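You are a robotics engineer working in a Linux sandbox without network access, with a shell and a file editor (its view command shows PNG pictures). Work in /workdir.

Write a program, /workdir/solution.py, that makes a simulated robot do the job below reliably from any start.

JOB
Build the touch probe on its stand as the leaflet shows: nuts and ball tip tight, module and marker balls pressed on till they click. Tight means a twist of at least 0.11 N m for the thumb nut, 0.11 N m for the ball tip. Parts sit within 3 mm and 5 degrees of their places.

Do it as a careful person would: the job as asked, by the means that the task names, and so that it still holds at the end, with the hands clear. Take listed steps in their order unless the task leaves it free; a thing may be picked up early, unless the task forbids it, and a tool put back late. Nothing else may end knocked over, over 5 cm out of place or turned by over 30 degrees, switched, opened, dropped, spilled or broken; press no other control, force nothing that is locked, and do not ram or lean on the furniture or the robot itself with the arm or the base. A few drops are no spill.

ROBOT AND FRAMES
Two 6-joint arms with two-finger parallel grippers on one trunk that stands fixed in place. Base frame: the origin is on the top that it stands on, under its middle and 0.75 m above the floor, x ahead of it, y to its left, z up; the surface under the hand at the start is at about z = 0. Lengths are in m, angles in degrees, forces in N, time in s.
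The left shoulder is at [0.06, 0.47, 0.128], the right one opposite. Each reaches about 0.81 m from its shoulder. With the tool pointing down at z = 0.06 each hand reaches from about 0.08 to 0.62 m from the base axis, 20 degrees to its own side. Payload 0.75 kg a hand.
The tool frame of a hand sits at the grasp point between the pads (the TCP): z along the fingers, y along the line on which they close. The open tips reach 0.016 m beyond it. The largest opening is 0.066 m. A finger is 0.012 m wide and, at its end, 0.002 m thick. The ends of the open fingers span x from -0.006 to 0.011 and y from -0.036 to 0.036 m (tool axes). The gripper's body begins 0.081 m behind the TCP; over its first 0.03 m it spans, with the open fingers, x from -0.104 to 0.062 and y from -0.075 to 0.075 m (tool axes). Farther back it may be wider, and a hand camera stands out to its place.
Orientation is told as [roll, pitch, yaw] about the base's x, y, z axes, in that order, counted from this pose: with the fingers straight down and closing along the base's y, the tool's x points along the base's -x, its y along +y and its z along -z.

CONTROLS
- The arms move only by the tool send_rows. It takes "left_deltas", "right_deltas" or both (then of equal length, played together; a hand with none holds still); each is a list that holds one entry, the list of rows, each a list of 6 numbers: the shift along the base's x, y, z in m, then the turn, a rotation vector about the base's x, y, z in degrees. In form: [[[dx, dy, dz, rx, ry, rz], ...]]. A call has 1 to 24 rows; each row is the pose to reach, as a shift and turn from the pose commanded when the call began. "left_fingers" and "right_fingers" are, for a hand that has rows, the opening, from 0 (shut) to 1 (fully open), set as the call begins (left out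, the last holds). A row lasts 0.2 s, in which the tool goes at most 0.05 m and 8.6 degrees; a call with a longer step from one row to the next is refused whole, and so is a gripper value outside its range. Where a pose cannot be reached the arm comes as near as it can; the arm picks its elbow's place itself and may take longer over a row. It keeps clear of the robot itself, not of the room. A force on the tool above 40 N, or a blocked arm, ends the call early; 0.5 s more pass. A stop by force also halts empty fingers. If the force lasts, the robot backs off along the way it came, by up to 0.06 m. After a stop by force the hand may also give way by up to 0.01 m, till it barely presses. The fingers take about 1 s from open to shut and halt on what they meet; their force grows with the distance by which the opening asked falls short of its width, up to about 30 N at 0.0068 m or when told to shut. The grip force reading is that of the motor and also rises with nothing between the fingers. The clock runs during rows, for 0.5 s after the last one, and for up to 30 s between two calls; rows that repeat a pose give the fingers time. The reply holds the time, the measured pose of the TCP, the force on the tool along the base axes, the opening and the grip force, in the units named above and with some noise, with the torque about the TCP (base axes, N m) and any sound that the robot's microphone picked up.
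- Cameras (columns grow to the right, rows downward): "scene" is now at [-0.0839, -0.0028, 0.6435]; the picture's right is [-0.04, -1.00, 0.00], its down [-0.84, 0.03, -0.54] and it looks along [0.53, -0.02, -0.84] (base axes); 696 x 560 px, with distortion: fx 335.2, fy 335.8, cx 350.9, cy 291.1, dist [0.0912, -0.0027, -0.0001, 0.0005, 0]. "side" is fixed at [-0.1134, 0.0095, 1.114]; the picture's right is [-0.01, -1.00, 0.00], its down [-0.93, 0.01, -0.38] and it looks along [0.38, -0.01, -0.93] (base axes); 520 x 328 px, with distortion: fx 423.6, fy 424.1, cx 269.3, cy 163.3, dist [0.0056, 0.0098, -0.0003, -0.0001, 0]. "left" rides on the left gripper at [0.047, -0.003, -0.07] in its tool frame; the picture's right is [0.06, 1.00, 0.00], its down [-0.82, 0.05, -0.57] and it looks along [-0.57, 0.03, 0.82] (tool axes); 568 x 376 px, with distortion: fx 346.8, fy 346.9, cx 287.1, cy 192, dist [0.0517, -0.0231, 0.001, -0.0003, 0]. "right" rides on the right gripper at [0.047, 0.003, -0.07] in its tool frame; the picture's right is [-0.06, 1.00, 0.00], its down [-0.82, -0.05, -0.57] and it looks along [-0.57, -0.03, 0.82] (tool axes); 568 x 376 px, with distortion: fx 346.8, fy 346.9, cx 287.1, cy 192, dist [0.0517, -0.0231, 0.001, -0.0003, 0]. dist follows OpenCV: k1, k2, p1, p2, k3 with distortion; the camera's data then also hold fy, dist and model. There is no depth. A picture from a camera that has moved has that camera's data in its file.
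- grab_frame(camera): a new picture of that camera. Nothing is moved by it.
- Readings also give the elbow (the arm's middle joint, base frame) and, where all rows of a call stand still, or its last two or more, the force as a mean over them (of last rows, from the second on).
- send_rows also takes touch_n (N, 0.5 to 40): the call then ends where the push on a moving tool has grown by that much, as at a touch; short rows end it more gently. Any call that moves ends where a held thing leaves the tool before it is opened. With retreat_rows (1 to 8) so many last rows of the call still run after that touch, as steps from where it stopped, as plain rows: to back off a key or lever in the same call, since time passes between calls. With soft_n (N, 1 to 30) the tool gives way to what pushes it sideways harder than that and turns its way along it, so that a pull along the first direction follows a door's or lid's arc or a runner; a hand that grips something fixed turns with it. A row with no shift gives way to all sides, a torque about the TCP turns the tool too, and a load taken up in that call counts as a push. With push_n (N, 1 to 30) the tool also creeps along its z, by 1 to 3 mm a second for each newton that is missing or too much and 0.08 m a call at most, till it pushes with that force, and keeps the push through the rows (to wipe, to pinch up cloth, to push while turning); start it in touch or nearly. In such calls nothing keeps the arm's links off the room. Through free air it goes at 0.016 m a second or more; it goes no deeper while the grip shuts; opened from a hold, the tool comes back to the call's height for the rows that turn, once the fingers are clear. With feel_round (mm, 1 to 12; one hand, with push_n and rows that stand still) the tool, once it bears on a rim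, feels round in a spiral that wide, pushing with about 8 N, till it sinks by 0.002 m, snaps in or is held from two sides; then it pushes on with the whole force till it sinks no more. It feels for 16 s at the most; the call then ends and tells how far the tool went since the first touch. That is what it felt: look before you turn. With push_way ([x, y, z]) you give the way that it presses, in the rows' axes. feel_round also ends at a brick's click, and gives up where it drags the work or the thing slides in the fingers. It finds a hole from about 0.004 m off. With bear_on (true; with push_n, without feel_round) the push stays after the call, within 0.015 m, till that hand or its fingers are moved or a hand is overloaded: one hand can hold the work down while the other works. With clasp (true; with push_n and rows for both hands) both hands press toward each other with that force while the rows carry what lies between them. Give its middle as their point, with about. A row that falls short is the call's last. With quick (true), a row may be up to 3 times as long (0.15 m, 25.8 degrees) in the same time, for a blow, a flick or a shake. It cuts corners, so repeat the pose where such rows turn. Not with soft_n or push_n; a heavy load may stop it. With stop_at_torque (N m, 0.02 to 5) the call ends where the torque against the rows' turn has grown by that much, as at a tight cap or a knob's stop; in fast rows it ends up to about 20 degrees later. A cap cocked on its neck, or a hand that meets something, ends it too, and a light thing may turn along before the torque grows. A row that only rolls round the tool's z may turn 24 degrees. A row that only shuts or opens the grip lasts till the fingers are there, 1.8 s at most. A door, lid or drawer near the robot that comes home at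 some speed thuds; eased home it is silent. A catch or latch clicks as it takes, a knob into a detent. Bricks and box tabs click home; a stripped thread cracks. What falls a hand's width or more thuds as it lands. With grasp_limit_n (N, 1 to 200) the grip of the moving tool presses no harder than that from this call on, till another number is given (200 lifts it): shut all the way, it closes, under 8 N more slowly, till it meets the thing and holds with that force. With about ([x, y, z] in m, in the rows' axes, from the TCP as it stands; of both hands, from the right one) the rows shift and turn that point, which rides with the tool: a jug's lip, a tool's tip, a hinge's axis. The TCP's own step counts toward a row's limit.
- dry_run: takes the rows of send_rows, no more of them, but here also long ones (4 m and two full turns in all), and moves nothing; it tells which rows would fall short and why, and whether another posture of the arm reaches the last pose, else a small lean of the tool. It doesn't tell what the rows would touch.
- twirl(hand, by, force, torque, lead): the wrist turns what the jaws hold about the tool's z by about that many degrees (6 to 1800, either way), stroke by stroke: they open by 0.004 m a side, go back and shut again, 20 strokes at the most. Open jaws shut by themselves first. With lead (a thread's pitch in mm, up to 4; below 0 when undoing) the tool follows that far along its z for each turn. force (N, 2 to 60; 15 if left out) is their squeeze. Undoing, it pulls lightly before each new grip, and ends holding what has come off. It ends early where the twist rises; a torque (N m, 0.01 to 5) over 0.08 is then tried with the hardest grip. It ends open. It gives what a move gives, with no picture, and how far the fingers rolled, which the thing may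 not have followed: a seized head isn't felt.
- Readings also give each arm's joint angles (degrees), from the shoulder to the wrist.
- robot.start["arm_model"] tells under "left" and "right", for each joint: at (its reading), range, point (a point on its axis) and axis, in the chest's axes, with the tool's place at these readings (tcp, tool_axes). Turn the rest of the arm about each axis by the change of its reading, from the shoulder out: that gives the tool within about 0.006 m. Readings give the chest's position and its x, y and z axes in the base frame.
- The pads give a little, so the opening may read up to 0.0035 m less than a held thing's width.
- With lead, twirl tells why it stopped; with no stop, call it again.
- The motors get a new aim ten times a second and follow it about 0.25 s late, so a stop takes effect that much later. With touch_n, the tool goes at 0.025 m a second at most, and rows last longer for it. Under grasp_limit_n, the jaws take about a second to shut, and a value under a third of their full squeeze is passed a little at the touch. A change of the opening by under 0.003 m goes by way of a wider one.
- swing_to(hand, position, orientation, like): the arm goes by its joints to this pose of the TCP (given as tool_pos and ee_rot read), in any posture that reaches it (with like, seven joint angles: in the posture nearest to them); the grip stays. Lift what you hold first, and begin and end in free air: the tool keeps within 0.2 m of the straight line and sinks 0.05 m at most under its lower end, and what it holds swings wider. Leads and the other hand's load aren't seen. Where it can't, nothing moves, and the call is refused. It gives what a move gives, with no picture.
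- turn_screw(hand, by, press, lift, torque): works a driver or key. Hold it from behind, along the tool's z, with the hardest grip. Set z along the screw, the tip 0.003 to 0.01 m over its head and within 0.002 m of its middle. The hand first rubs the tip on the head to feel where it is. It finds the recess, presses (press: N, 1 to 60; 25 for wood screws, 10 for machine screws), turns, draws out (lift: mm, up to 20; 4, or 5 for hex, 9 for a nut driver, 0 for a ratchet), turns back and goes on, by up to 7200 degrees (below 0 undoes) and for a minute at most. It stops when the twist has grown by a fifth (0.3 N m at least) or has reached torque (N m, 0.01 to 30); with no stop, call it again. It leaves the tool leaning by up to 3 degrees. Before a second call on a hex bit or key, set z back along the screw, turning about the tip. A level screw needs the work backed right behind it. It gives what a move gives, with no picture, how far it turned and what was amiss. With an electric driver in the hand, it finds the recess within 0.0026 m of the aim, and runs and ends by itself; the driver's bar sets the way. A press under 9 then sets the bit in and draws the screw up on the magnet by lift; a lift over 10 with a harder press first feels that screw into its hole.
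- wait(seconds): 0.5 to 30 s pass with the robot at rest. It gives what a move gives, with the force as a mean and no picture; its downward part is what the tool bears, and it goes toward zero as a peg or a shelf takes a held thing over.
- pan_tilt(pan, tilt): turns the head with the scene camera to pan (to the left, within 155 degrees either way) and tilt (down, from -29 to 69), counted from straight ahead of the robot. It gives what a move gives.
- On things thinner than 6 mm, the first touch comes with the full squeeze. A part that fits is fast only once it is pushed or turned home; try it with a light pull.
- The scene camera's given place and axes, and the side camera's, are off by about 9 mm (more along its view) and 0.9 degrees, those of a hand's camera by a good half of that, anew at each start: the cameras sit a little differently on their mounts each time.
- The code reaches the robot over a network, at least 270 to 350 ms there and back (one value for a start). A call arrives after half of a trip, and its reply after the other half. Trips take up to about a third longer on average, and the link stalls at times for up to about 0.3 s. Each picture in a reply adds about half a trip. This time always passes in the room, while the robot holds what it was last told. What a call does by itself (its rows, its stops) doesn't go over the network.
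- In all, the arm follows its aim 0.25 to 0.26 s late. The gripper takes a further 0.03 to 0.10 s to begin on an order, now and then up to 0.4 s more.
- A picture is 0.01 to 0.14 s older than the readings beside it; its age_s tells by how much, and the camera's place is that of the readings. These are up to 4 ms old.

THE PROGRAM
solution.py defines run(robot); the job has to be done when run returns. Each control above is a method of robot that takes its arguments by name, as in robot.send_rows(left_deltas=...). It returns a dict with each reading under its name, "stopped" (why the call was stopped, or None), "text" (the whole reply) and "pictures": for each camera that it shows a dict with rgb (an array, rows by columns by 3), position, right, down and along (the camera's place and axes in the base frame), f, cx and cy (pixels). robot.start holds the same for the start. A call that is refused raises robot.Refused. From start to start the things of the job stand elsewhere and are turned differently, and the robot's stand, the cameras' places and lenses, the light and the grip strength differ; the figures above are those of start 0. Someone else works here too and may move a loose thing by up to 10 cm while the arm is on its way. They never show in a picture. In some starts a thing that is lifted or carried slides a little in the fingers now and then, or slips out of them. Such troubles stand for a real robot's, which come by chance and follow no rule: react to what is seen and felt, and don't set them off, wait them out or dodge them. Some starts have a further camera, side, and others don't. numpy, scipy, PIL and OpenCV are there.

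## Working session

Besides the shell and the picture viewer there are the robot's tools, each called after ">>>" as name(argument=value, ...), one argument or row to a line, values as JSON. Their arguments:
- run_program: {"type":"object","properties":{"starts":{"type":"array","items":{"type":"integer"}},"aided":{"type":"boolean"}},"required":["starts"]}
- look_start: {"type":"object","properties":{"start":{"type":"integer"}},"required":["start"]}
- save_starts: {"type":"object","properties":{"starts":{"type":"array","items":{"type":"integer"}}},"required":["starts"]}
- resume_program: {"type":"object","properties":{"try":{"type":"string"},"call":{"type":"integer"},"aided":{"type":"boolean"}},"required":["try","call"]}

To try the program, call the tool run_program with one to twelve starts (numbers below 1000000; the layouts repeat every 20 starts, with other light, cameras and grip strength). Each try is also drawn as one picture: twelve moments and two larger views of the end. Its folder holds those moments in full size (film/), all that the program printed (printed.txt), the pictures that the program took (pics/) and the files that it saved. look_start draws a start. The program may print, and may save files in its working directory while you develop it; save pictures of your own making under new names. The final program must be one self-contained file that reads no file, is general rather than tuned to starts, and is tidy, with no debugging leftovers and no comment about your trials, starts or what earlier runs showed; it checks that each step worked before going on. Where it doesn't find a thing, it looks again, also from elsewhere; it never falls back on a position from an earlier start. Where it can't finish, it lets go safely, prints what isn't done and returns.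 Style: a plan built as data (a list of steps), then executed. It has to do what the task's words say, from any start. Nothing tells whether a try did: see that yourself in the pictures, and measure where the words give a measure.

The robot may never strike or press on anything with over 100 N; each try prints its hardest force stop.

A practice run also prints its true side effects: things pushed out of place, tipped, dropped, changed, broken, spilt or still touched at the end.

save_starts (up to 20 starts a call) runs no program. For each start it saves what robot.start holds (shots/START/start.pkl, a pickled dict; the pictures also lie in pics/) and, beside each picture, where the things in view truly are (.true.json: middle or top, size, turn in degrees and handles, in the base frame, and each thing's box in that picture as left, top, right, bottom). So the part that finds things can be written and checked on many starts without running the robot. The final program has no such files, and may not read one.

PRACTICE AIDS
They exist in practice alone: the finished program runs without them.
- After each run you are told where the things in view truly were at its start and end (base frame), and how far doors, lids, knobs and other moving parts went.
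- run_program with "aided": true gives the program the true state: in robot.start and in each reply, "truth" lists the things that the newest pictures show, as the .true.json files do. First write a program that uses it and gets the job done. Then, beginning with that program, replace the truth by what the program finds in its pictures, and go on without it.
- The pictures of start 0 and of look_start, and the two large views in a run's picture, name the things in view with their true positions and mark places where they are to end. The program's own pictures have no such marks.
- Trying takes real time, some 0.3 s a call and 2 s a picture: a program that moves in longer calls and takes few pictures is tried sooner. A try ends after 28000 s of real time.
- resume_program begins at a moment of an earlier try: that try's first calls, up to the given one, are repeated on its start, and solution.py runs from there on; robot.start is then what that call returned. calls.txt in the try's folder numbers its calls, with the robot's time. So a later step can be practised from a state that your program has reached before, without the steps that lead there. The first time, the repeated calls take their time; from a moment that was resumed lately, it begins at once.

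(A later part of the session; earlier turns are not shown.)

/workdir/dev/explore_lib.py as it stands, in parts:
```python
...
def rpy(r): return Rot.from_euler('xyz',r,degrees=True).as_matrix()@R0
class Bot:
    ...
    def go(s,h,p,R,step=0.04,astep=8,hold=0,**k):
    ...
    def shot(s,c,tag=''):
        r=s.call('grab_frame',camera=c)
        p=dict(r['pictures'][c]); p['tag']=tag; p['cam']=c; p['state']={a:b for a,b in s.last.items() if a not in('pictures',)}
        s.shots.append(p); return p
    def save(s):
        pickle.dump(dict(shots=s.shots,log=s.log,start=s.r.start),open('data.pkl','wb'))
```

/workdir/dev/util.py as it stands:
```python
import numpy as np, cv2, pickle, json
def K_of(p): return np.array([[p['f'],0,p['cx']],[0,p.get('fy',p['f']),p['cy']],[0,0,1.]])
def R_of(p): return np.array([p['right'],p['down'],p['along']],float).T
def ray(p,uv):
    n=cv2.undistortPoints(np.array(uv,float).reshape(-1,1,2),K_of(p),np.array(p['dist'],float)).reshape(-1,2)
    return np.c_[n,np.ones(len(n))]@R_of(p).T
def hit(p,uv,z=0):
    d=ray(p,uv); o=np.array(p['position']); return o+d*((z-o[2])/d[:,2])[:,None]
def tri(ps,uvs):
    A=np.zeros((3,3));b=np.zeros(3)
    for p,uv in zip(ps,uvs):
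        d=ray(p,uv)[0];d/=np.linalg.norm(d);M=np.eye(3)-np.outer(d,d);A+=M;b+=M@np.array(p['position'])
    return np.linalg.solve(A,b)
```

```bash
cd /workdir; ls runs/003_start0 runs/003_start0/*/ | head -70 | tr '\n' ' '; head -c 4500 runs/003_start0/printed.txt; head -5 runs/003_start0/calls.txt | cut -c1-300
```

```text
runs/003_start0: calls.txt data.pkl film film.png pics printed.txt solution.py  runs/003_start0/film/: 00_0s.png 01_5s.png 02_5s.png 03_11s.png 04_17s.png 05_23s.png 06_23s.png 07_28s.png 08_35s.png 09_39s.png 10_39s.png 11_40s.png  runs/003_start0/pics/: 000_left.json 000_left.png 000_right.json 000_right.png 000_scene.json 000_scene.png 000_side.json 000_side.png 003_left.json 003_left.png 006_left.json 006_left.png 008_left.json 008_left.png 010_left.json 010_left.png 013_left.json 013_left.png 015_left.json 015_left.png 017_left.json 017_left.png 020_left.json 020_left.png 022_left.json 022_left.png 024_left.json 024_left.png 027_left.json 027_left.png 029_left.json 029_left.png 031_left.json 031_left.png 034_left.json 034_left.png 036_left.json 036_left.png 040_right.json 040_right.png 042_right.json 042_right.png 044_right.json 044_right.png 045_scene.json 045_scene.png t: 3.8
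left_tool_pos: [0.5351, 0.2109, 0.2488]
left_ee_rot: [-0.2, -25.6, -0.2]
left_ft_force: [-5.1, 3.0, -2.4]
left_moment: [-0.04, -0.1, -0.05]
left_opening: 0.066
left_gripper_force: 0.1
left_joint angles: [33.5, 22.6, 0.0, 58.5, -13.8, 77.4, 33.7]
left_elbow: [0.2022, 0.3759, 0.3836]
right_tool_pos: [0.322, -0.144, 0.2196]
right_ee_rot: [-0.6, 0.6, 0.2]
right_ft_force: [0.7, 0.7, 0.8]
right_moment: [-0.08, -0.02, -0.02]
right_opening: 0.066
right_gripper_force: 0.1
right_joint angles: [51.2, 12.2, 0.0, 75.8, 0.1, 92.9, 50.9]
right_elbow: [0.1373, -0.375, 0.4086]
left joints allow a turn about the tool's z of: [200.0, -140.0]
chest position: [-0.0001, 0.0, 0.1281]
chest axes: [[1.0, 0.0, 0.0], [0.0, 1.0, 0.0], [0.0, 0.0, 1.0]]
head pan, tilt: [-2.2, 57.6] ['stopped', 'text', 't', 'left_tool_pos', 'left_ee_rot', 'left_ft_force', 'left_moment', 'left_opening', 'left_gripper_force', 'left_joint angles', 'left_elbow', 'right_tool_pos', 'right_ee_rot', 'right_ft_force', 'right_moment', 'right_opening', 'right_gripper_force', 'right_joint angles', 'right_elbow', "left joints allow a turn about the tool's z of", 'chest position', 'chest axes', 'head pan, tilt', 'truth', 'pictures']
[0.539 0.21  0.25 ] [0.5351, 0.2109, 0.2488] [-0.2, -25.6, -0.2] [-5.1, 3.0, -2.4] 3.8 2.1054320335388184
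('grab_frame', {'camera': 'left'}, {'stopped': None, 'text': 'taken', 'taken': '', 'truth': [{'name': 'sensor ring', 'centre': [0.361, 0.393, 0.014], 'size': [0.096, 0.095, 0.012], 'yaw': 42.0, 'tilt': 0, 'foot_top_z': [0.008, 0.02]}, {'name': 'load cell', 'centre': [0.157, -0.05, 0.007], 'size': [0.02, 0.02, 0.014], 'yaw': 175.0, 'tilt': 0, 'foot_top_z': [0.0, 0.014]}, {'name': 'load cell', 'centre': [0.304, -0.153, 0.007], 'size': [0.02, 0.02, 0.014], 'yaw': -30.0, 'tilt': 0, 'foot_top_z': [0.0, 0.014]}, {'name': 'load cell', 'centre': [0.232, -0.383, 0.015], 'size': [0.02, 0.02, 0.014], 'yaw': -109.0, 'tilt': 0, 'foot_top_z': [0.008, 0.022]}, {'name': 'tool plate', 'centre': [0.385, 0.216, 0.054], 'size': [0.096, 0.095, 0.093], 'yaw': 26.0, 'tilt': 0, 'foot_top_z': [0.008, 0.101]}, {'name': 'spring bush', 'centre': [0.153, -0.199, 0.005], 'size': [0.016, 0.015, 0.01], 'yaw': -177.0, 'tilt': 0, 'foot_top_z': [0.0, 0.01]}, {'name': 'spring bush', 'centre': [0.23, -0.341, 0.013], 'size': [0.016, 0.015, 0.01], 'yaw': 76.0, 'tilt': 0, 'foot_top_z': [0.008, 0.018]}, {'name': 'spring bush', 'centre': [0.432, -0.162, 0.005], 'size': [0.016, 0.015, 0.01], 'yaw': -141.0, 'tilt': 0, 'foot_top_z': [0.0, 0.01]}, {'name': 'probe stem', 'centre': [0.411, -0.445, 0.036], 'size': [0.021, 0.02, 0.055], 'yaw': 119.0, 'tilt': 0, 'foot_top_z': [0.008, 0.063]}, {'name': 'marker star', 'centre': [0.191, 0.218, 0.015], 'size': [0.107, 0.093, 0.014], 'yaw': 157.0, 'tilt': 0, 'foot_top_z': [0.008, 0.023]}, {'name': 'amplifier module', 'centre': [0.245, 0.436, 0.02], 'size': [0.026, 0.02, 0.023], 'yaw': -174.0, 'tilt': 0, 'foot_top_z': [0.008, 0.031]}, {'name': 'thumb nut', 'centre': [0.441, -0.107, 0.008], 'size': [0.02, 0.019, 0.015], 'yaw': 146.0, 'tilt': 0, 'foot_top_z': [0.0, 0.015]}, {'name':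 'thumb nut', 'centre': [0.436, -0.225, 0.016], 'size': [0.02, 0.019, 0.015], 'yaw': 170.0, 'tilt': 0, 'foot_top_z': [0.008, 0.023]}, {'name': 'thumb nut', 'centre': [0.262, -0.125, 0.008], 'size': [0.02, 0.019, 0.015], 'yaw': 28.0, 'tilt': 0, 'foot_top_z': [0.0, 0.015]}, {'name': 'ball tip', 'centre': [0.261, -0.456, 0.032], 'size': [0.022, 0.021, 0.047], 'yaw': 66.0, 'tilt': 0, 'foot_top_z': [0.008, 0.055]}, {'name': 'marker ball', 'centre': [0.199, -0.25, 0.02], 'size': [0.016, 0.016, 0.023], 'yaw': 104.0, 'tilt': 0, 'foot_top_z': [0.008, 0.031]}]}, ['left'], 0.8193118572235107)
[0.539 0.29  0.25 ] [0.5401, 0.2907, 0.2397] [0.1, -24.6, 0.0] [6.2, -3.0, 2.4] 5.5 3.572974443435669
[0.539 0.37  0.25 ] [0.5401, 0.3718, 0.2413] [-0.2, -24.6, -0.1] [5.5, -1.2, 2.1] 7.4 5.449984073638916
[0.539 0.45  0.25 ] [0.54, 0.4509, 0.2428] [-0.6, -24.5, 0.1] [6.7, -0.2, 1.8] 9.3 6.901248455047607
[0.539 0.53  0.25 ] [0.5363, 0.5307, 0.2463] [-0.9, -25.1, 0.2] [-2.5, 0.4, -2.7] 11.2 8.354373455047607
[0.497 0.53  0.175] [0.497, 0.5313, 0.1718] [-1.1, -24.6, 0.1] [4.8, 1.4, 0.6] 13.1 9.972023248672485
[0.497 0.45  0.175] [0.497, 0.4531, 0.1702] [-1.0, -24.6, -0.1] [3.4, -0.3, -0.2] 15.0 11.506386280059814
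[0.497 0.37  0.175] [0.4952, 0.3712, 0.1778] [-0.8, -25.5, -0.2] [-3.8, 1.5, -1.1] 16.9 13.110093116760254
[0.497 0.29  0.175] [0.4955, 0.2916, 0.1759] [-0.6, -25.6, -0.4] [-2.4, 1.51 1.7 s send_rows
2 3.8 s send_rows
3 4.1 s grab_frame
4 5.5 s send_rows
5 5.8 s grab_frame
```

```bash
cd /workdir && python3 -c "
import pickle,cv2,numpy as np
d=pickle.load(open('runs/003_start0/data.pkl','rb'))
S=d['shots']
ims=[s['rgb'][::-1,::-1,::-1] for s in S[:15]]
cv2.imwrite('tmp/a.png',np.vstack([np.hstack([ims[i] for i in r]) for r in ((4,2,0),(5,7,9),(14,12,10))]))
ims=[s['rgb'][:,:,::-1] for s in S[15:18]]
cv2.imwrite('tmp/b.png',np.hstack(ims))
"
```

```text
(no output)
```

View /workdir/tmp/a.png

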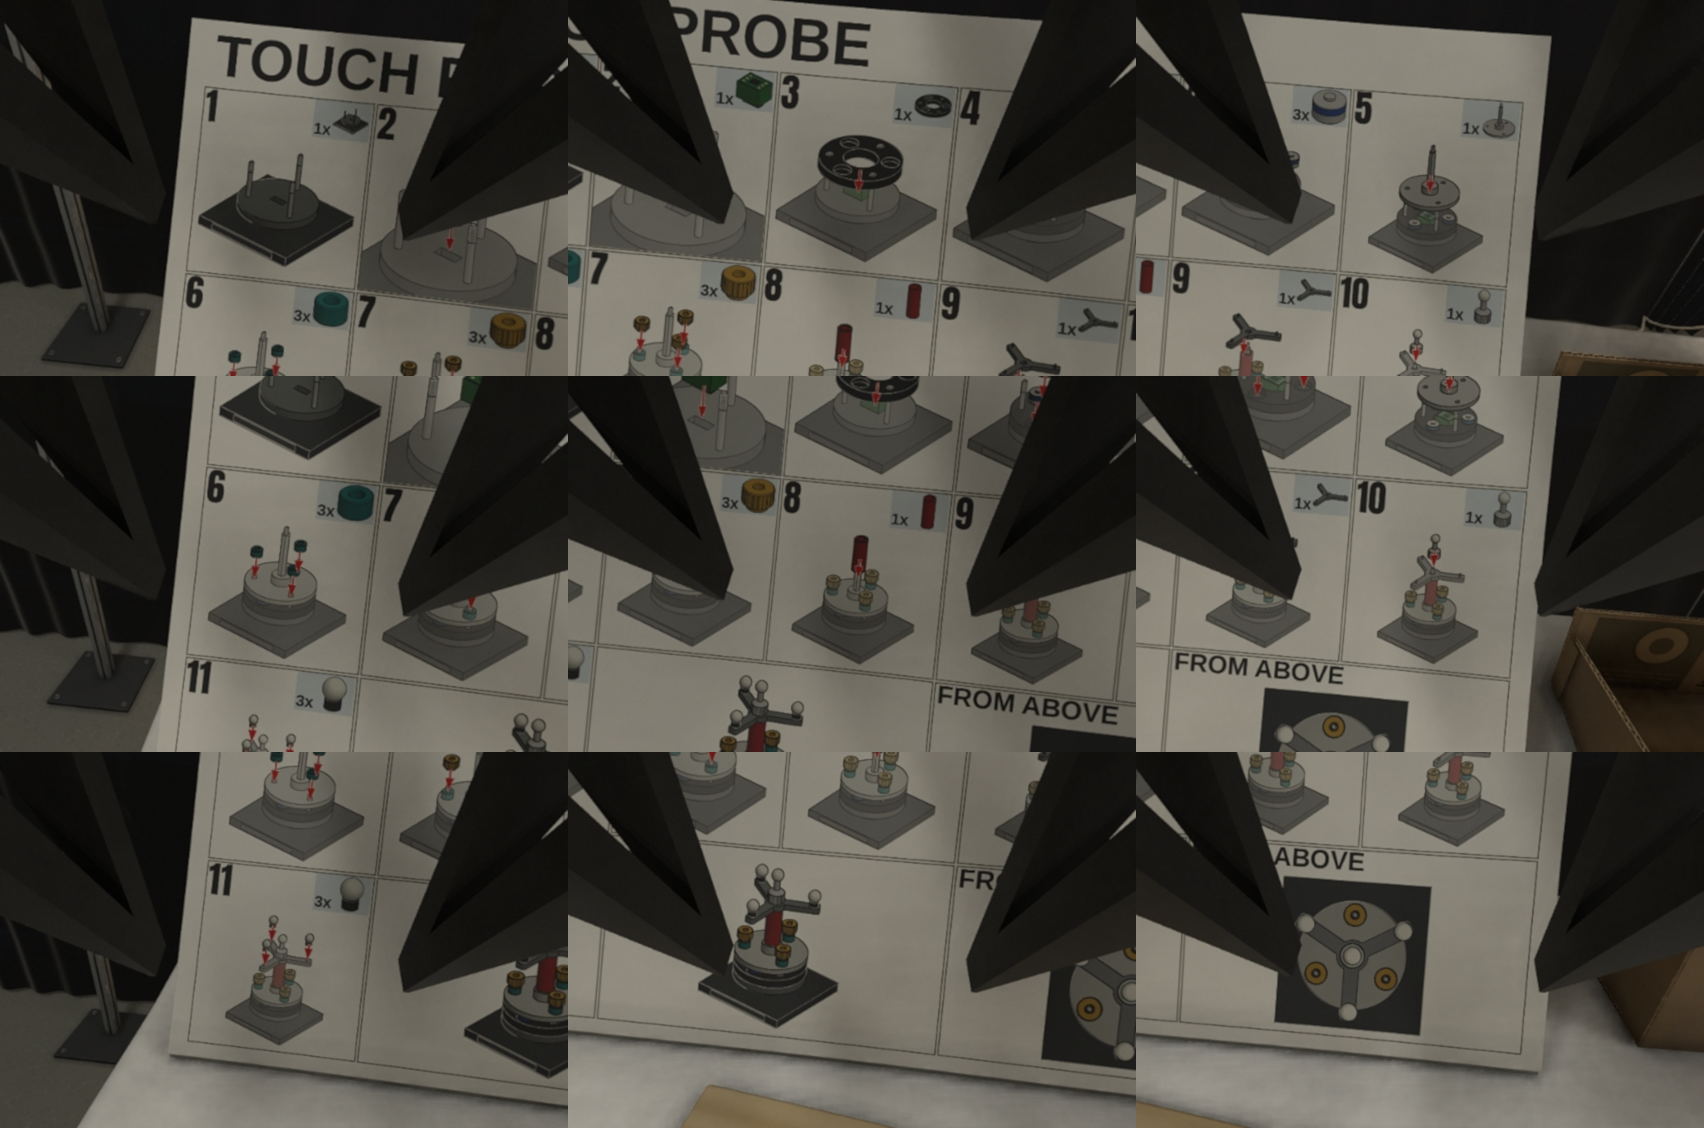

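View /workdir/tmp/b.png

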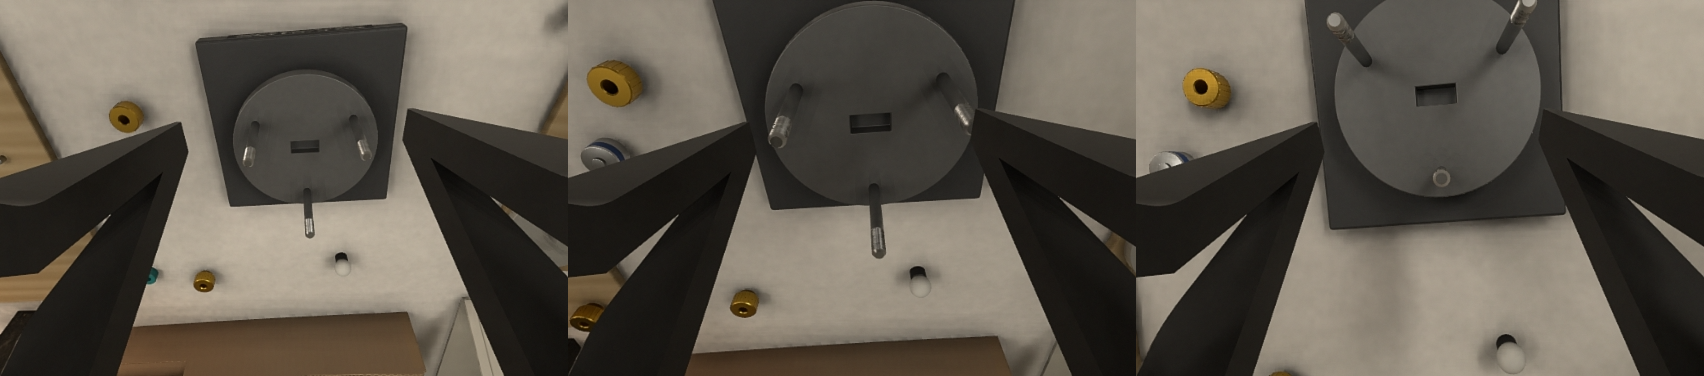

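```bash
cd /workdir && cat dev/explore_lib.py > solution.py; cat >> solution.py <<'EOF'
def run(robot):
    b=Bot(robot); t0=time.time()
    try:
        T=robot.start['truth']
        full=abs(T[0]['centre'][0]-0.361)<0.002
        b.go('left',[0.3,0.3,0.22],rpy([0,0,0]))
        b.go('right',[0.3,-0.3,0.22],rpy([0,0,0]))
        seen=set()
        for x in T:
            if full:
                if x['name'] in seen: continue
            elif x['tilt']<20: continue
            c=np.array(x['centre']); h='left' if c[1]>0.02 else 'right'
            if full and x['name'] in('thumb nut',) and c[0]>0.4: continue
            seen.add(x['name'])
            top=x['foot_top_z'][1]
            sh=np.array([0.06,0.47 if h=='left' else -0.47])
            az=np.degrees(np.arctan2(c[1]-sh[1],c[0]-sh[0]))
            big=x['size'][0]>0.05
            for k,(yaw,pitch) in enumerate(((0,0),(0,28),(70,0),(-70,0))):
                R=rpy([0,pitch,az+yaw])
                along=R@np.array([-0.57,0,0.82])
                d=0.10
                while True:
                    cam=c-along*d
                    tcp=cam-R@np.array([0.047,0,-0.07])
                    if tcp[2]>top+(0.06 if big else 0.035): break
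                    d+=0.003
                tcp+=R@np.array([-0.82,0,0])*(0.03 if big else 0.01)
                if k==0: b.go(h,[tcp[0],tcp[1],0.17],R)
                r=b.go(h,tcp,R)
                p=b.shot(h,x['name']); p['thing']=x
            b.go(h,[tcp[0],tcp[1],0.17],R)
        if full:
          b.go('right',[0.3,-0.3,0.22],rpy([0,0,0]))
          for h in ('left','right'):
            sg=1 if h=='left' else -1
            c=np.array([0.28,0,0.03])
            b.go(h,[0.28,0.05*sg,0.2],rpy([0,0,-60*sg]))
            for yaw,pitch,d in ((-60,0,0.2),(-60,-25,0.2),(-60,-45,0.22),(-60,25,0.17),(-20,0,0.2),(20,0,0.2),(-100,0,0.2),(-140,0,0.2),(-60,0,0.26)):
                R=rpy([0,pitch,yaw*sg])
                along=R@np.array([-0.57,0,0.82])
                cam=c-along*d+R@np.array([-0.82,0,-0.57])*0.025
                r=b.go(h,cam-R@np.array([0.047,0,-0.07]),R)
                b.shot(h,'stand')
            b.go(h,[0.3,0.3*sg,0.22],rpy([0,0,0]))
    finally:
        b.save()
        print(time.time()-t0)
EOF
```

```text
(no output)
```

>>> run_program(
  starts=[0,15,5,1,13],
  aided=true,
)

```text
start 0: the program ran to its end; ended at 230 s after 143 calls; force stops 0; side effects: none; picture: runs/004_start0/film.png
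truly, at the start (base frame, m): sensor ring middle [0.361, 0.393, 0.014], turned 42.0 degrees; load cell middle [0.157, -0.05, 0.007], turned 175.0 degrees; load cell middle [0.304, -0.153, 0.007], turned -30.0 degrees; load cell middle [0.232, -0.383, 0.015], turned -109.0 degrees; tool plate middle [0.385, 0.216, 0.054], turned 26.0 degrees; spring bush middle [0.153, -0.199, 0.005], turned -177.0 degrees; spring bush middle [0.23, -0.341, 0.013], turned 76.0 degrees; spring bush middle [0.432, -0.162, 0.005], turned -141.0 degrees; probe stem middle [0.411, -0.445, 0.036], turned 119.0 degrees; marker star middle [0.191, 0.218, 0.015], turned 157.0 degrees; amplifier module middle [0.245, 0.436, 0.02], turned -174.0 degrees; thumb nut middle [0.441, -0.107, 0.008], turned 146.0 degrees; thumb nut middle [0.436, -0.225, 0.016], turned 170.0 degrees; thumb nut middle [0.262, -0.125, 0.008], turned 28.0 degrees; ball tip middle [0.261, -0.456, 0.032], turned 66.0 degrees; marker ball middle [0.199, -0.25, 0.02], turned 104.0 degrees
truly, at the end (base frame, m): sensor ring middle [0.361, 0.393, 0.014], turned 42.0 degrees; load cell middle [0.157, -0.05, 0.007], turned 175.0 degrees; load cell middle [0.304, -0.153, 0.007], turned -30.0 degrees; load cell middle [0.232, -0.383, 0.015], turned -109.0 degrees; tool plate middle [0.385, 0.216, 0.054], turned 26.0 degrees; spring bush middle [0.153, -0.199, 0.005], turned -177.0 degrees; spring bush middle [0.23, -0.341, 0.013], turned 76.0 degrees; spring bush middle [0.432, -0.162, 0.005], turned -141.0 degrees; probe stem middle [0.411, -0.445, 0.036], turned 119.0 degrees; marker star middle [0.191, 0.218, 0.015], turned 157.0 degrees; amplifier module middle [0.245, 0.436, 0.02], turned -174.0 degrees; thumb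 nut middle [0.441, -0.107, 0.008], turned 146.0 degrees; thumb nut middle [0.436, -0.225, 0.016], turned 170.0 degrees; thumb nut middle [0.262, -0.125, 0.008], turned 28.0 degrees; ball tip middle [0.261, -0.456, 0.032], turned 66.0 degrees; marker ball middle [0.199, -0.25, 0.02], turned 104.0 degrees
147.8705174922943

start 15: the program ran to its end; ended at 51 s after 32 calls; force stops 0; side effects: none; picture: runs/004_start15/film.png
truly, at the start (base frame, m): sensor ring middle [0.324, 0.416, 0.014], turned 1.0 degrees; load cell middle [0.326, -0.231, 0.01], turned -2.0 degrees; load cell middle [0.456, -0.103, 0.007], turned 45.0 degrees; load cell middle [0.273, -0.334, 0.015], turned 34.0 degrees; tool plate middle [0.48, -0.008, 0.046], turned -157.0 degrees; spring bush middle [0.39, -0.526, 0.008], turned -4.0 degrees; spring bush middle [0.524, -0.31, 0.005], turned -141.0 degrees; spring bush middle [0.396, -0.235, 0.005], turned -68.0 degrees; probe stem middle [0.25, -0.447, 0.036], turned -165.0 degrees; marker star middle [0.362, 0.226, 0.015], turned 26.0 degrees; amplifier module middle [0.209, 0.34, 0.01], turned 114.0 degrees; thumb nut middle [0.568, -0.345, 0.008], turned -178.0 degrees; thumb nut middle [0.295, -0.172, 0.008], turned 139.0 degrees; thumb nut middle [0.204, -0.32, 0.008], turned 147.0 degrees; ball tip middle [0.451, -0.496, 0.032], turned -108.0 degrees; marker ball middle [0.443, -0.321, 0.02], turned 112.0 degrees
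truly, at the end (base frame, m): sensor ring middle [0.324, 0.416, 0.014], turned 1.0 degrees; load cell middle [0.326, -0.231, 0.01], turned -2.0 degrees; load cell middle [0.456, -0.103, 0.007], turned 45.0 degrees; load cell middle [0.273, -0.334, 0.015], turned 34.0 degrees; tool plate middle [0.48, -0.008, 0.046], turned -157.0 degrees; spring bush middle [0.39, -0.526, 0.008], turned -4.0 degrees; spring bush middle [0.524, -0.31, 0.005], turned -141.0 degrees; spring bush middle [0.396, -0.235, 0.005], turned -68.0 degrees; probe stem middle [0.25, -0.447, 0.036], turned -165.0 degrees; marker star middle [0.362, 0.226, 0.015], turned 26.0 degrees; amplifier module middle [0.209, 0.34, 0.01], turned 114.0 degrees; thumb nut middle [0.568, -0.345, 0.008], turned -178.0 degrees; thumb nut middle [0.295, -0.172, 0.008], turned 139.0 degrees; thumb nut middle [0.204, -0.32, 0.008], turned 147.0 degrees; ball tip middle [0.451, -0.496, 0.032], turned -108.0 degrees; marker ball middle [0.443, -0.321, 0.02], turned 112.0 degrees
36.31337881088257

start 5: the program ran to its end; ended at 21 s after 12 calls; force stops 0; side effects: none; picture: runs/004_start5/film.png
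truly, at the start (base frame, m): sensor ring middle [0.317, 0.445, 0.014], turned 158.0 degrees; load cell middle [0.175, -0.041, 0.007], turned -60.0 degrees; load cell middle [0.396, -0.092, 0.007], turned -158.0 degrees; load cell middle [0.188, -0.427, 0.007], turned -71.0 degrees; tool plate middle [0.398, 0.218, 0.052], turned -113.0 degrees; spring bush middle [0.172, -0.18, 0.005], turned -109.0 degrees; spring bush middle [0.181, -0.23, 0.005], turned 164.0 degrees; spring bush middle [0.177, -0.316, 0.005], turned 169.0 degrees; probe stem middle [0.354, -0.069, 0.028], turned -23.0 degrees; marker star middle [0.203, 0.224, 0.015], turned -33.0 degrees; amplifier module middle [0.236, 0.346, 0.02], turned 80.0 degrees; thumb nut middle [0.497, -0.263, 0.008], turned 111.0 degrees; thumb nut middle [0.297, -0.217, 0.016], turned -175.0 degrees; thumb nut middle [0.395, -0.256, 0.016], turned 103.0 degrees; ball tip middle [0.42, -0.107, 0.01], turned -180.0 degrees; marker ball middle [0.213, -0.374, 0.02], turned -94.0 degrees
truly, at the end (base frame, m): sensor ring middle [0.317, 0.445, 0.014], turned 158.0 degrees; load cell middle [0.175, -0.041, 0.007], turned -60.0 degrees; load cell middle [0.396, -0.092, 0.007], turned -158.0 degrees; load cell middle [0.188, -0.427, 0.007], turned -71.0 degrees; tool plate middle [0.398, 0.218, 0.052], turned -113.0 degrees; spring bush middle [0.172, -0.18, 0.005], turned -109.0 degrees; spring bush middle [0.181, -0.23, 0.005], turned 164.0 degrees; spring bush middle [0.177, -0.316, 0.005], turned 169.0 degrees; probe stem middle [0.354, -0.069, 0.028], turned -23.0 degrees; marker star middle [0.203, 0.224, 0.015], turned -33.0 degrees; amplifier module middle [0.236, 0.346, 0.02], turned 80.0 degrees; thumb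 nut middle [0.497, -0.263, 0.008], turned 111.0 degrees; thumb nut middle [0.297, -0.217, 0.016], turned -175.0 degrees; thumb nut middle [0.395, -0.256, 0.016], turned 103.0 degrees; ball tip middle [0.42, -0.107, 0.01], turned -180.0 degrees; marker ball middle [0.213, -0.374, 0.02], turned -94.0 degrees
18.20375418663025

start 1: the program ran to its end; ended at 19 s after 12 calls; force stops 0; side effects: none; picture: runs/004_start1/film.png
truly, at the start (base frame, m): sensor ring middle [0.452, 0.464, 0.012], turned 99.0 degrees; load cell middle [0.207, -0.245, 0.007], turned 116.0 degrees; load cell middle [0.514, -0.171, 0.007], turned 102.0 degrees; load cell middle [0.434, -0.408, 0.015], turned 78.0 degrees; tool plate middle [0.332, 0.167, 0.054], turned -150.0 degrees; spring bush middle [0.289, 0.055, 0.005], turned -85.0 degrees; spring bush middle [0.421, -0.192, 0.005], turned -159.0 degrees; spring bush middle [0.212, -0.434, 0.005], turned -84.0 degrees; probe stem middle [0.197, -0.524, 0.01], turned 121.0 degrees; marker star middle [0.236, 0.336, 0.015], turned 161.0 degrees; amplifier module middle [0.335, 0.054, 0.012], turned -28.0 degrees; thumb nut middle [0.398, -0.503, 0.016], turned 144.0 degrees; thumb nut middle [0.234, -0.072, 0.008], turned 23.0 degrees; thumb nut middle [0.34, -0.556, 0.008], turned -149.0 degrees; ball tip middle [0.589, -0.337, 0.024], turned 88.0 degrees; marker ball middle [0.261, -0.416, 0.02], turned -149.0 degrees
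truly, at the end (base frame, m): sensor ring middle [0.452, 0.464, 0.012], turned 99.0 degrees; load cell middle [0.207, -0.245, 0.007], turned 116.0 degrees; load cell middle [0.514, -0.171, 0.007], turned 102.0 degrees; load cell middle [0.434, -0.408, 0.015], turned 78.0 degrees; tool plate middle [0.332, 0.167, 0.054], turned -150.0 degrees; spring bush middle [0.289, 0.055, 0.005], turned -85.0 degrees; spring bush middle [0.421, -0.192, 0.005], turned -159.0 degrees; spring bush middle [0.212, -0.434, 0.005], turned -84.0 degrees; probe stem middle [0.197, -0.524, 0.01], turned 121.0 degrees; marker star middle [0.236, 0.336, 0.015], turned 161.0 degrees; amplifier module middle [0.335, 0.054, 0.012], turned -28.0 degrees; thumb nut middle [0.398, -0.503, 0.016], turned 144.0 degrees; thumb nut middle [0.234, -0.072, 0.008], turned 23.0 degrees; thumb nut middle [0.34, -0.556, 0.008], turned -149.0 degrees; ball tip middle [0.589, -0.337, 0.024], turned 88.0 degrees; marker ball middle [0.261, -0.416, 0.02], turned -149.0 degrees
16.496903896331787

start 13: the program ran to its end; ended at 20 s after 12 calls; force stops 0; side effects: none; picture: runs/004_start13/film.png
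truly, at the start (base frame, m): sensor ring middle [0.345, 0.466, 0.014], turned -92.0 degrees; load cell middle [0.395, -0.331, 0.015], turned -2.0 degrees; load cell middle [0.514, -0.24, 0.007], turned 15.0 degrees; load cell middle [0.335, -0.089, 0.007], turned -176.0 degrees; tool plate middle [0.302, 0.189, 0.046], turned 72.0 degrees; spring bush middle [0.208, -0.463, 0.005], turned 82.0 degrees; spring bush middle [0.433, -0.191, 0.013], turned 175.0 degrees; spring bush middle [0.343, -0.332, 0.013], turned -107.0 degrees; probe stem middle [0.403, -0.378, 0.036], turned 58.0 degrees; marker star middle [0.154, 0.322, 0.011], turned 174.0 degrees; amplifier module middle [0.216, 0.488, 0.02], turned 9.0 degrees; thumb nut middle [0.492, -0.311, 0.008], turned -171.0 degrees; thumb nut middle [0.444, 0.101, 0.008], turned -105.0 degrees; thumb nut middle [0.374, -0.133, 0.01], turned 2.0 degrees; ball tip middle [0.484, -0.159, 0.024], turned 96.0 degrees; marker ball middle [0.155, -0.17, 0.012], turned -50.0 degrees
truly, at the end (base frame, m): sensor ring middle [0.345, 0.466, 0.014], turned -92.0 degrees; load cell middle [0.395, -0.331, 0.015], turned -2.0 degrees; load cell middle [0.514, -0.24, 0.007], turned 15.0 degrees; load cell middle [0.335, -0.089, 0.007], turned -176.0 degrees; tool plate middle [0.302, 0.189, 0.046], turned 72.0 degrees; spring bush middle [0.208, -0.463, 0.005], turned 82.0 degrees; spring bush middle [0.433, -0.191, 0.013], turned 175.0 degrees; spring bush middle [0.343, -0.332, 0.013], turned -107.0 degrees; probe stem middle [0.403, -0.378, 0.036], turned 58.0 degrees; marker star middle [0.154, 0.322, 0.011], turned 174.0 degrees; amplifier module middle [0.216, 0.488, 0.02], turned 9.0 degrees; thumb nut middle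 [0.492, -0.311, 0.008], turned -171.0 degrees; thumb nut middle [0.444, 0.101, 0.008], turned -105.0 degrees; thumb nut middle [0.374, -0.133, 0.01], turned 2.0 degrees; ball tip middle [0.484, -0.159, 0.024], turned 96.0 degrees; marker ball middle [0.155, -0.17, 0.012], turned -50.0 degrees
11.536139011383057
```

```bash
cd /workdir; ls runs; tail -n3 runs/*/printed.txt | cut -c1-200
```

```text
002_start15
003_start0
004_start0
004_start1
004_start13
004_start15
004_start5
==> runs/003_start0/printed.txt <==
chest axes: [[1.0, 0.0, 0.0], [0.0, 1.0, 0.0], [0.0, 0.0, 1.0]]
head pan, tilt: [-2.2, 57.6]
[('send_rows', 0.94), ('send_rows', 1.16), ('grab_frame', 0.82), ('send_rows', 0.65), ('grab_frame', 1.0), ('send_rows', 0.88), ('grab_frame', 0.72), ('send_rows', 0.73), ('grab_frame', 0.73), ('send_

==> runs/004_start0/printed.txt <==
147.8705174922943

==> runs/004_start1/printed.txt <==
16.496903896331787

==> runs/004_start13/printed.txt <==
11.536139011383057

==> runs/004_start15/printed.txt <==
36.31337881088257

==> runs/004_start5/printed.txt <==
18.20375418663025
```

```bash
cd /workdir && python3 -c "
import pickle,cv2,numpy as np
S=pickle.load(open('runs/004_start0/data.pkl','rb'))['shots']
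print([s['tag'] for s in S[::4]])
def g(im): return (255*(im/255.)**0.7).astype(np.uint8)
big=[s for s in S if s['tag'] in('sensor ring','tool plate','marker star')]
ims=[g(s['rgb'][:300,80:500,::-1]) for s in big]
cv2.imwrite('tmp/a.png',np.vstack([np.hstack(ims[i:i+4]) for i in range(0,12,4)]))
sm=[s for s in S if s['tag'] not in('sensor ring','tool plate','marker star','stand')]
ims=[g(s['rgb'][30:250,170:410,::-1]) for s in sm]
cv2.imwrite('tmp/b.png',np.hstack([np.vstack(ims[i:i+4]) for i in range(0,len(ims),4)]))
"
```

```text
['sensor ring', 'load cell', 'tool plate', 'spring bush', 'probe stem', 'marker star', 'amplifier module', 'thumb nut', 'ball tip', 'marker ball', 'stand', 'stand', 'stand', 'stand', 'stand']
```

View /workdir/tmp/a.png

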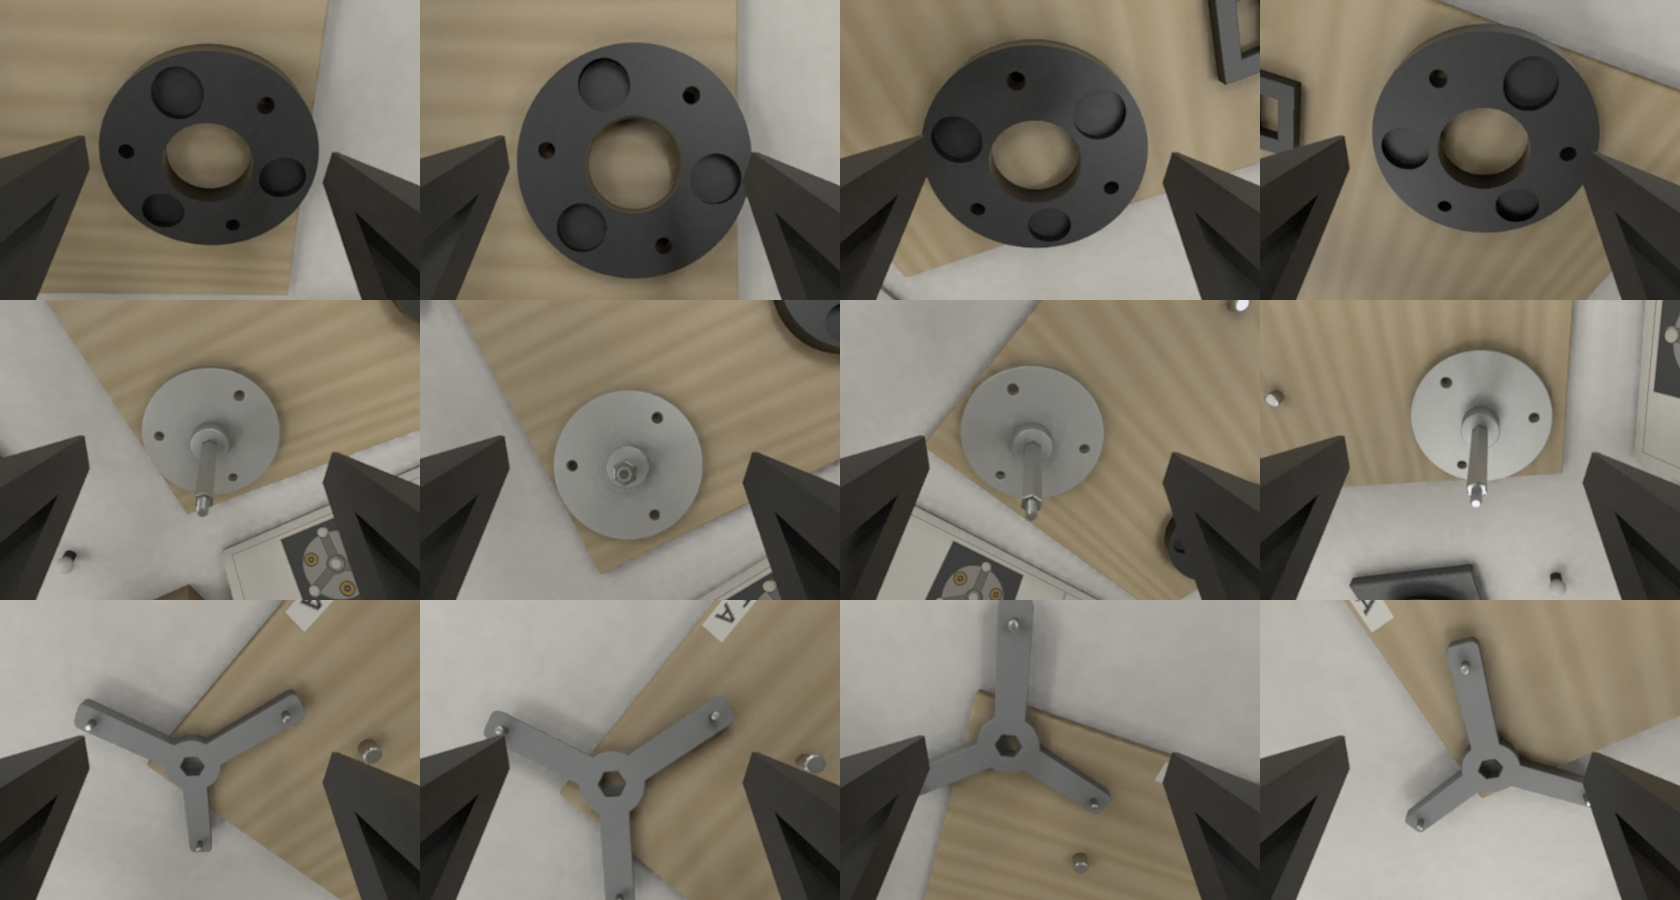

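View /workdir/tmp/b.png

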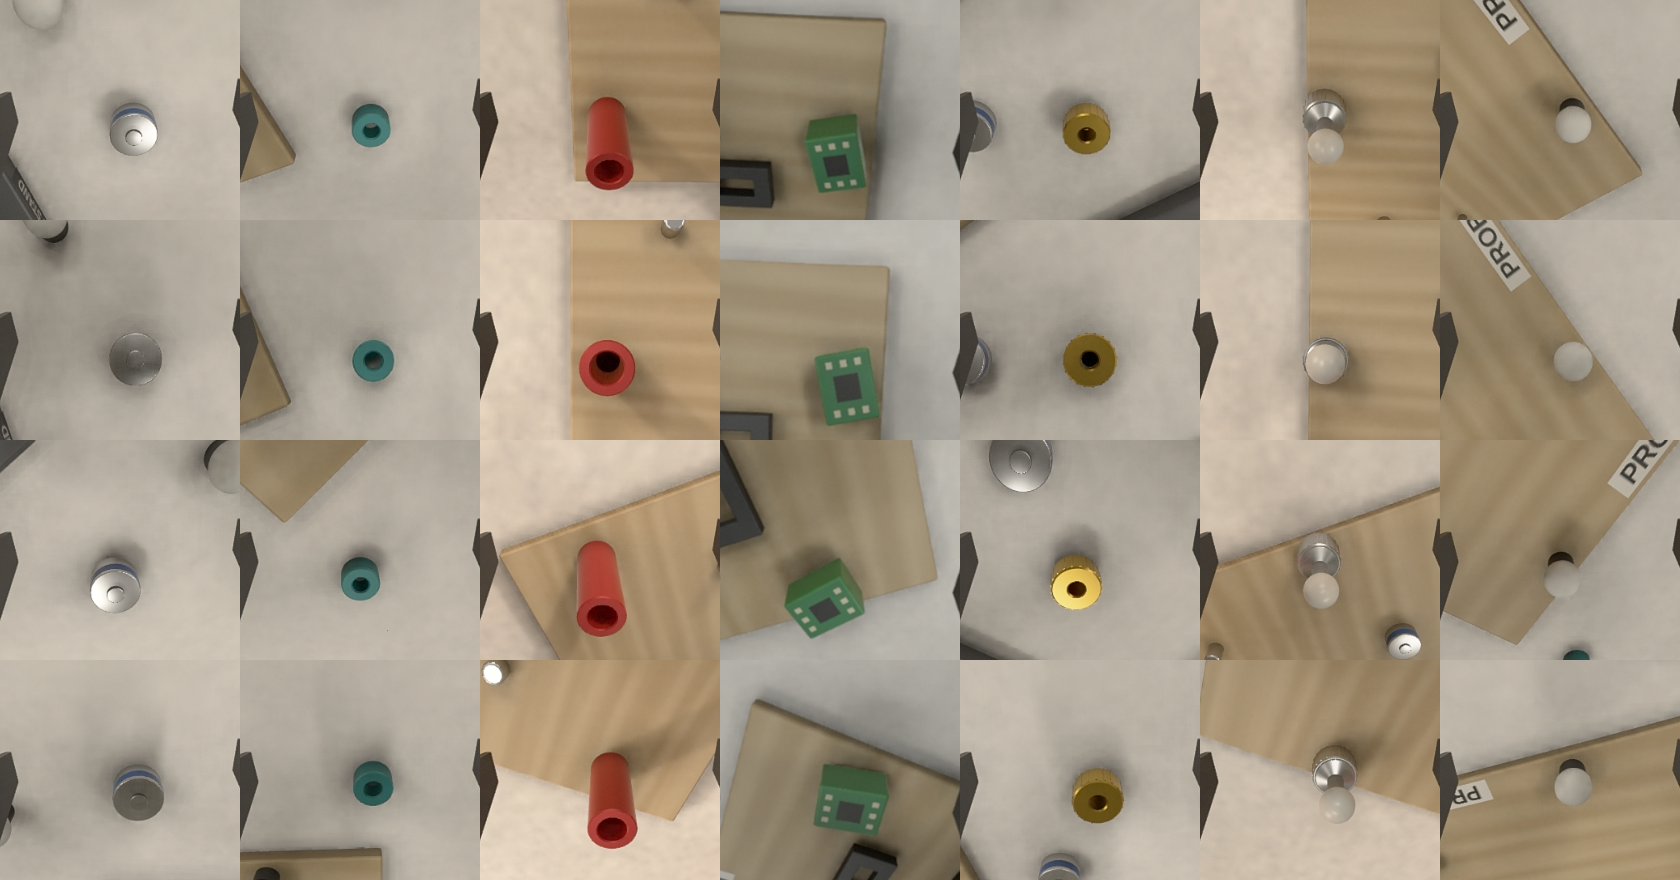

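```bash
cd /workdir && python3 -c "
import pickle,cv2,numpy as np
def g(im): return (255*(im/255.)**0.7).astype(np.uint8)
sm=[]
for k in (15,5,1,13): sm+=pickle.load(open(f'runs/004_start{k}/data.pkl','rb'))['shots']
ims=[g(s['rgb'][30:250,170:410,::-1]) for s in sm]
cv2.imwrite('tmp/b.png',np.hstack([np.vstack(ims[i:i+4]) for i in range(0,len(ims),4)]))
S=pickle.load(open('runs/004_start0/data.pkl','rb'))['shots']
st=[s for s in S if s['tag']=='stand']
ims=[g(s['rgb'][0:280,140:440,::-1]) for s in st]
cv2.imwrite('tmp/a.png',np.vstack([np.hstack(ims[i:i+5]) for i in (0,9)]))
"
```

```text
(no output)
```

View /workdir/tmp/a.png

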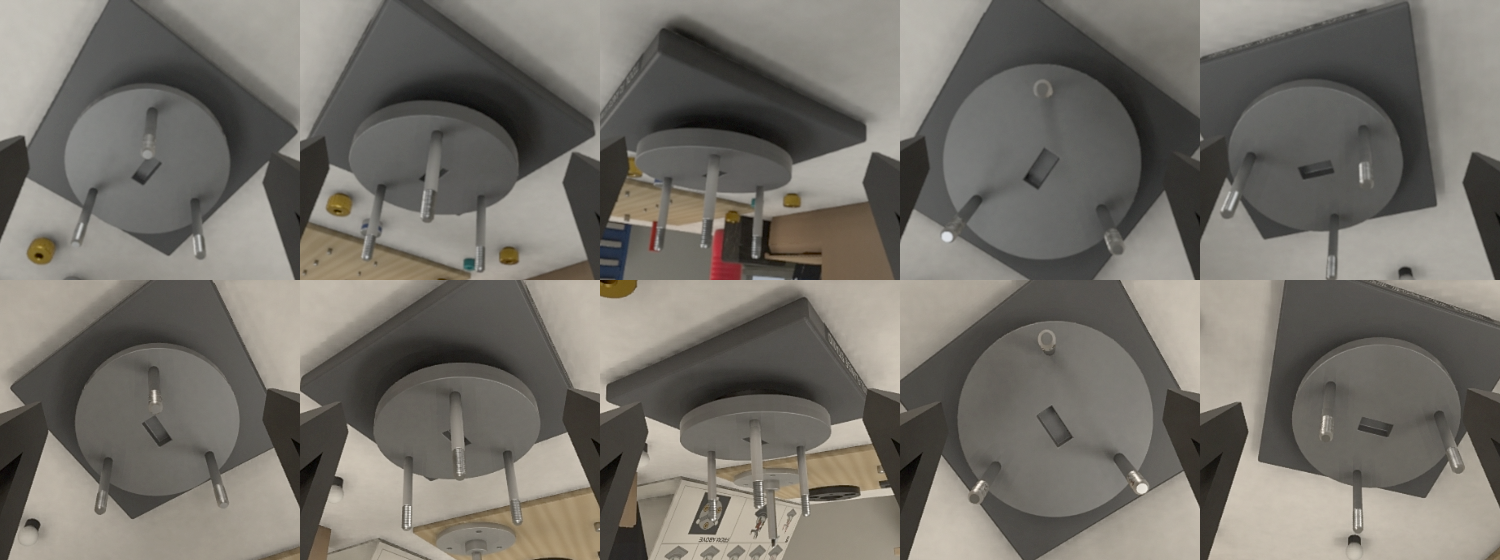

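View /workdir/tmp/b.png

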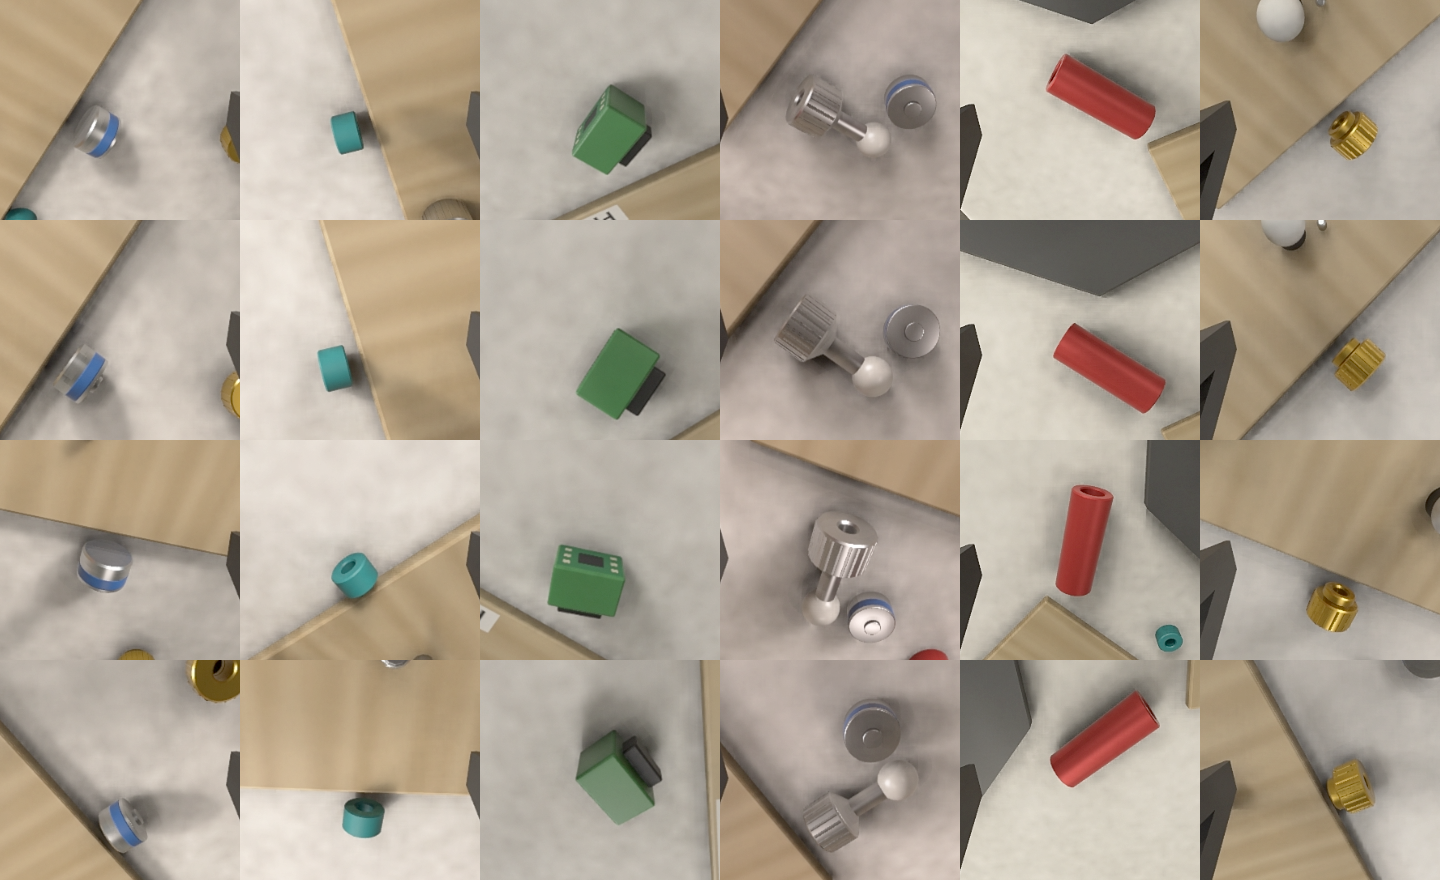

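```bash
cd /workdir
cat >> dev/util.py <<'EOF'
def proj(p,X):
    Xc=(np.asarray(X,float)-np.array(p['position']))@R_of(p)
    x=Xc[...,0]/Xc[...,2];y=Xc[...,1]/Xc[...,2];r=x*x+y*y;k1,k2,p1,p2,k3=p['dist']
    f=1+k1*r+k2*r*r
    return np.stack([p['f']*(x*f+2*p1*x*y+p2*(r+2*x*x))+p['cx'],p['fy']*(y*f+p1*(r+2*y*y)+2*p2*x*y)+p['cy']],-1)
def gam(im,g=0.7): return (255*(im/255.)**g).astype(np.uint8)
def tile(ims,n):
    ims=list(ims)
    while len(ims)%n: ims.append(np.zeros_like(ims[0]))
    return np.vstack([np.hstack(ims[i:i+n]) for i in range(0,len(ims),n)])
EOF
python3 -c "
import sys; sys.path.insert(0,'dev')
from util import *
ims=[]
xs=np.arange(0.75,0.05,-0.0033); ys=np.arange(0.68,-0.7,-0.0033)
X=np.stack([*np.meshgrid(xs,ys,indexing='ij'),np.zeros((len(xs),len(ys)))],-1)
for i in range(20):
    p=pickle.load(open(f'shots/{i}/start.pkl','rb'))['pictures']['scene']
    uv=proj(p,X).astype(np.float32)
    im=cv2.remap(p['rgb'][:,:,::-1].copy(),uv[...,0],uv[...,1],cv2.INTER_LINEAR)
    cv2.putText(im,str(i),(190,205),0,0.6,(0,0,255),2)
    ims.append(im)
cv2.imwrite('tmp/a.png',tile(ims,4))
"
```

```text
(no output)
```

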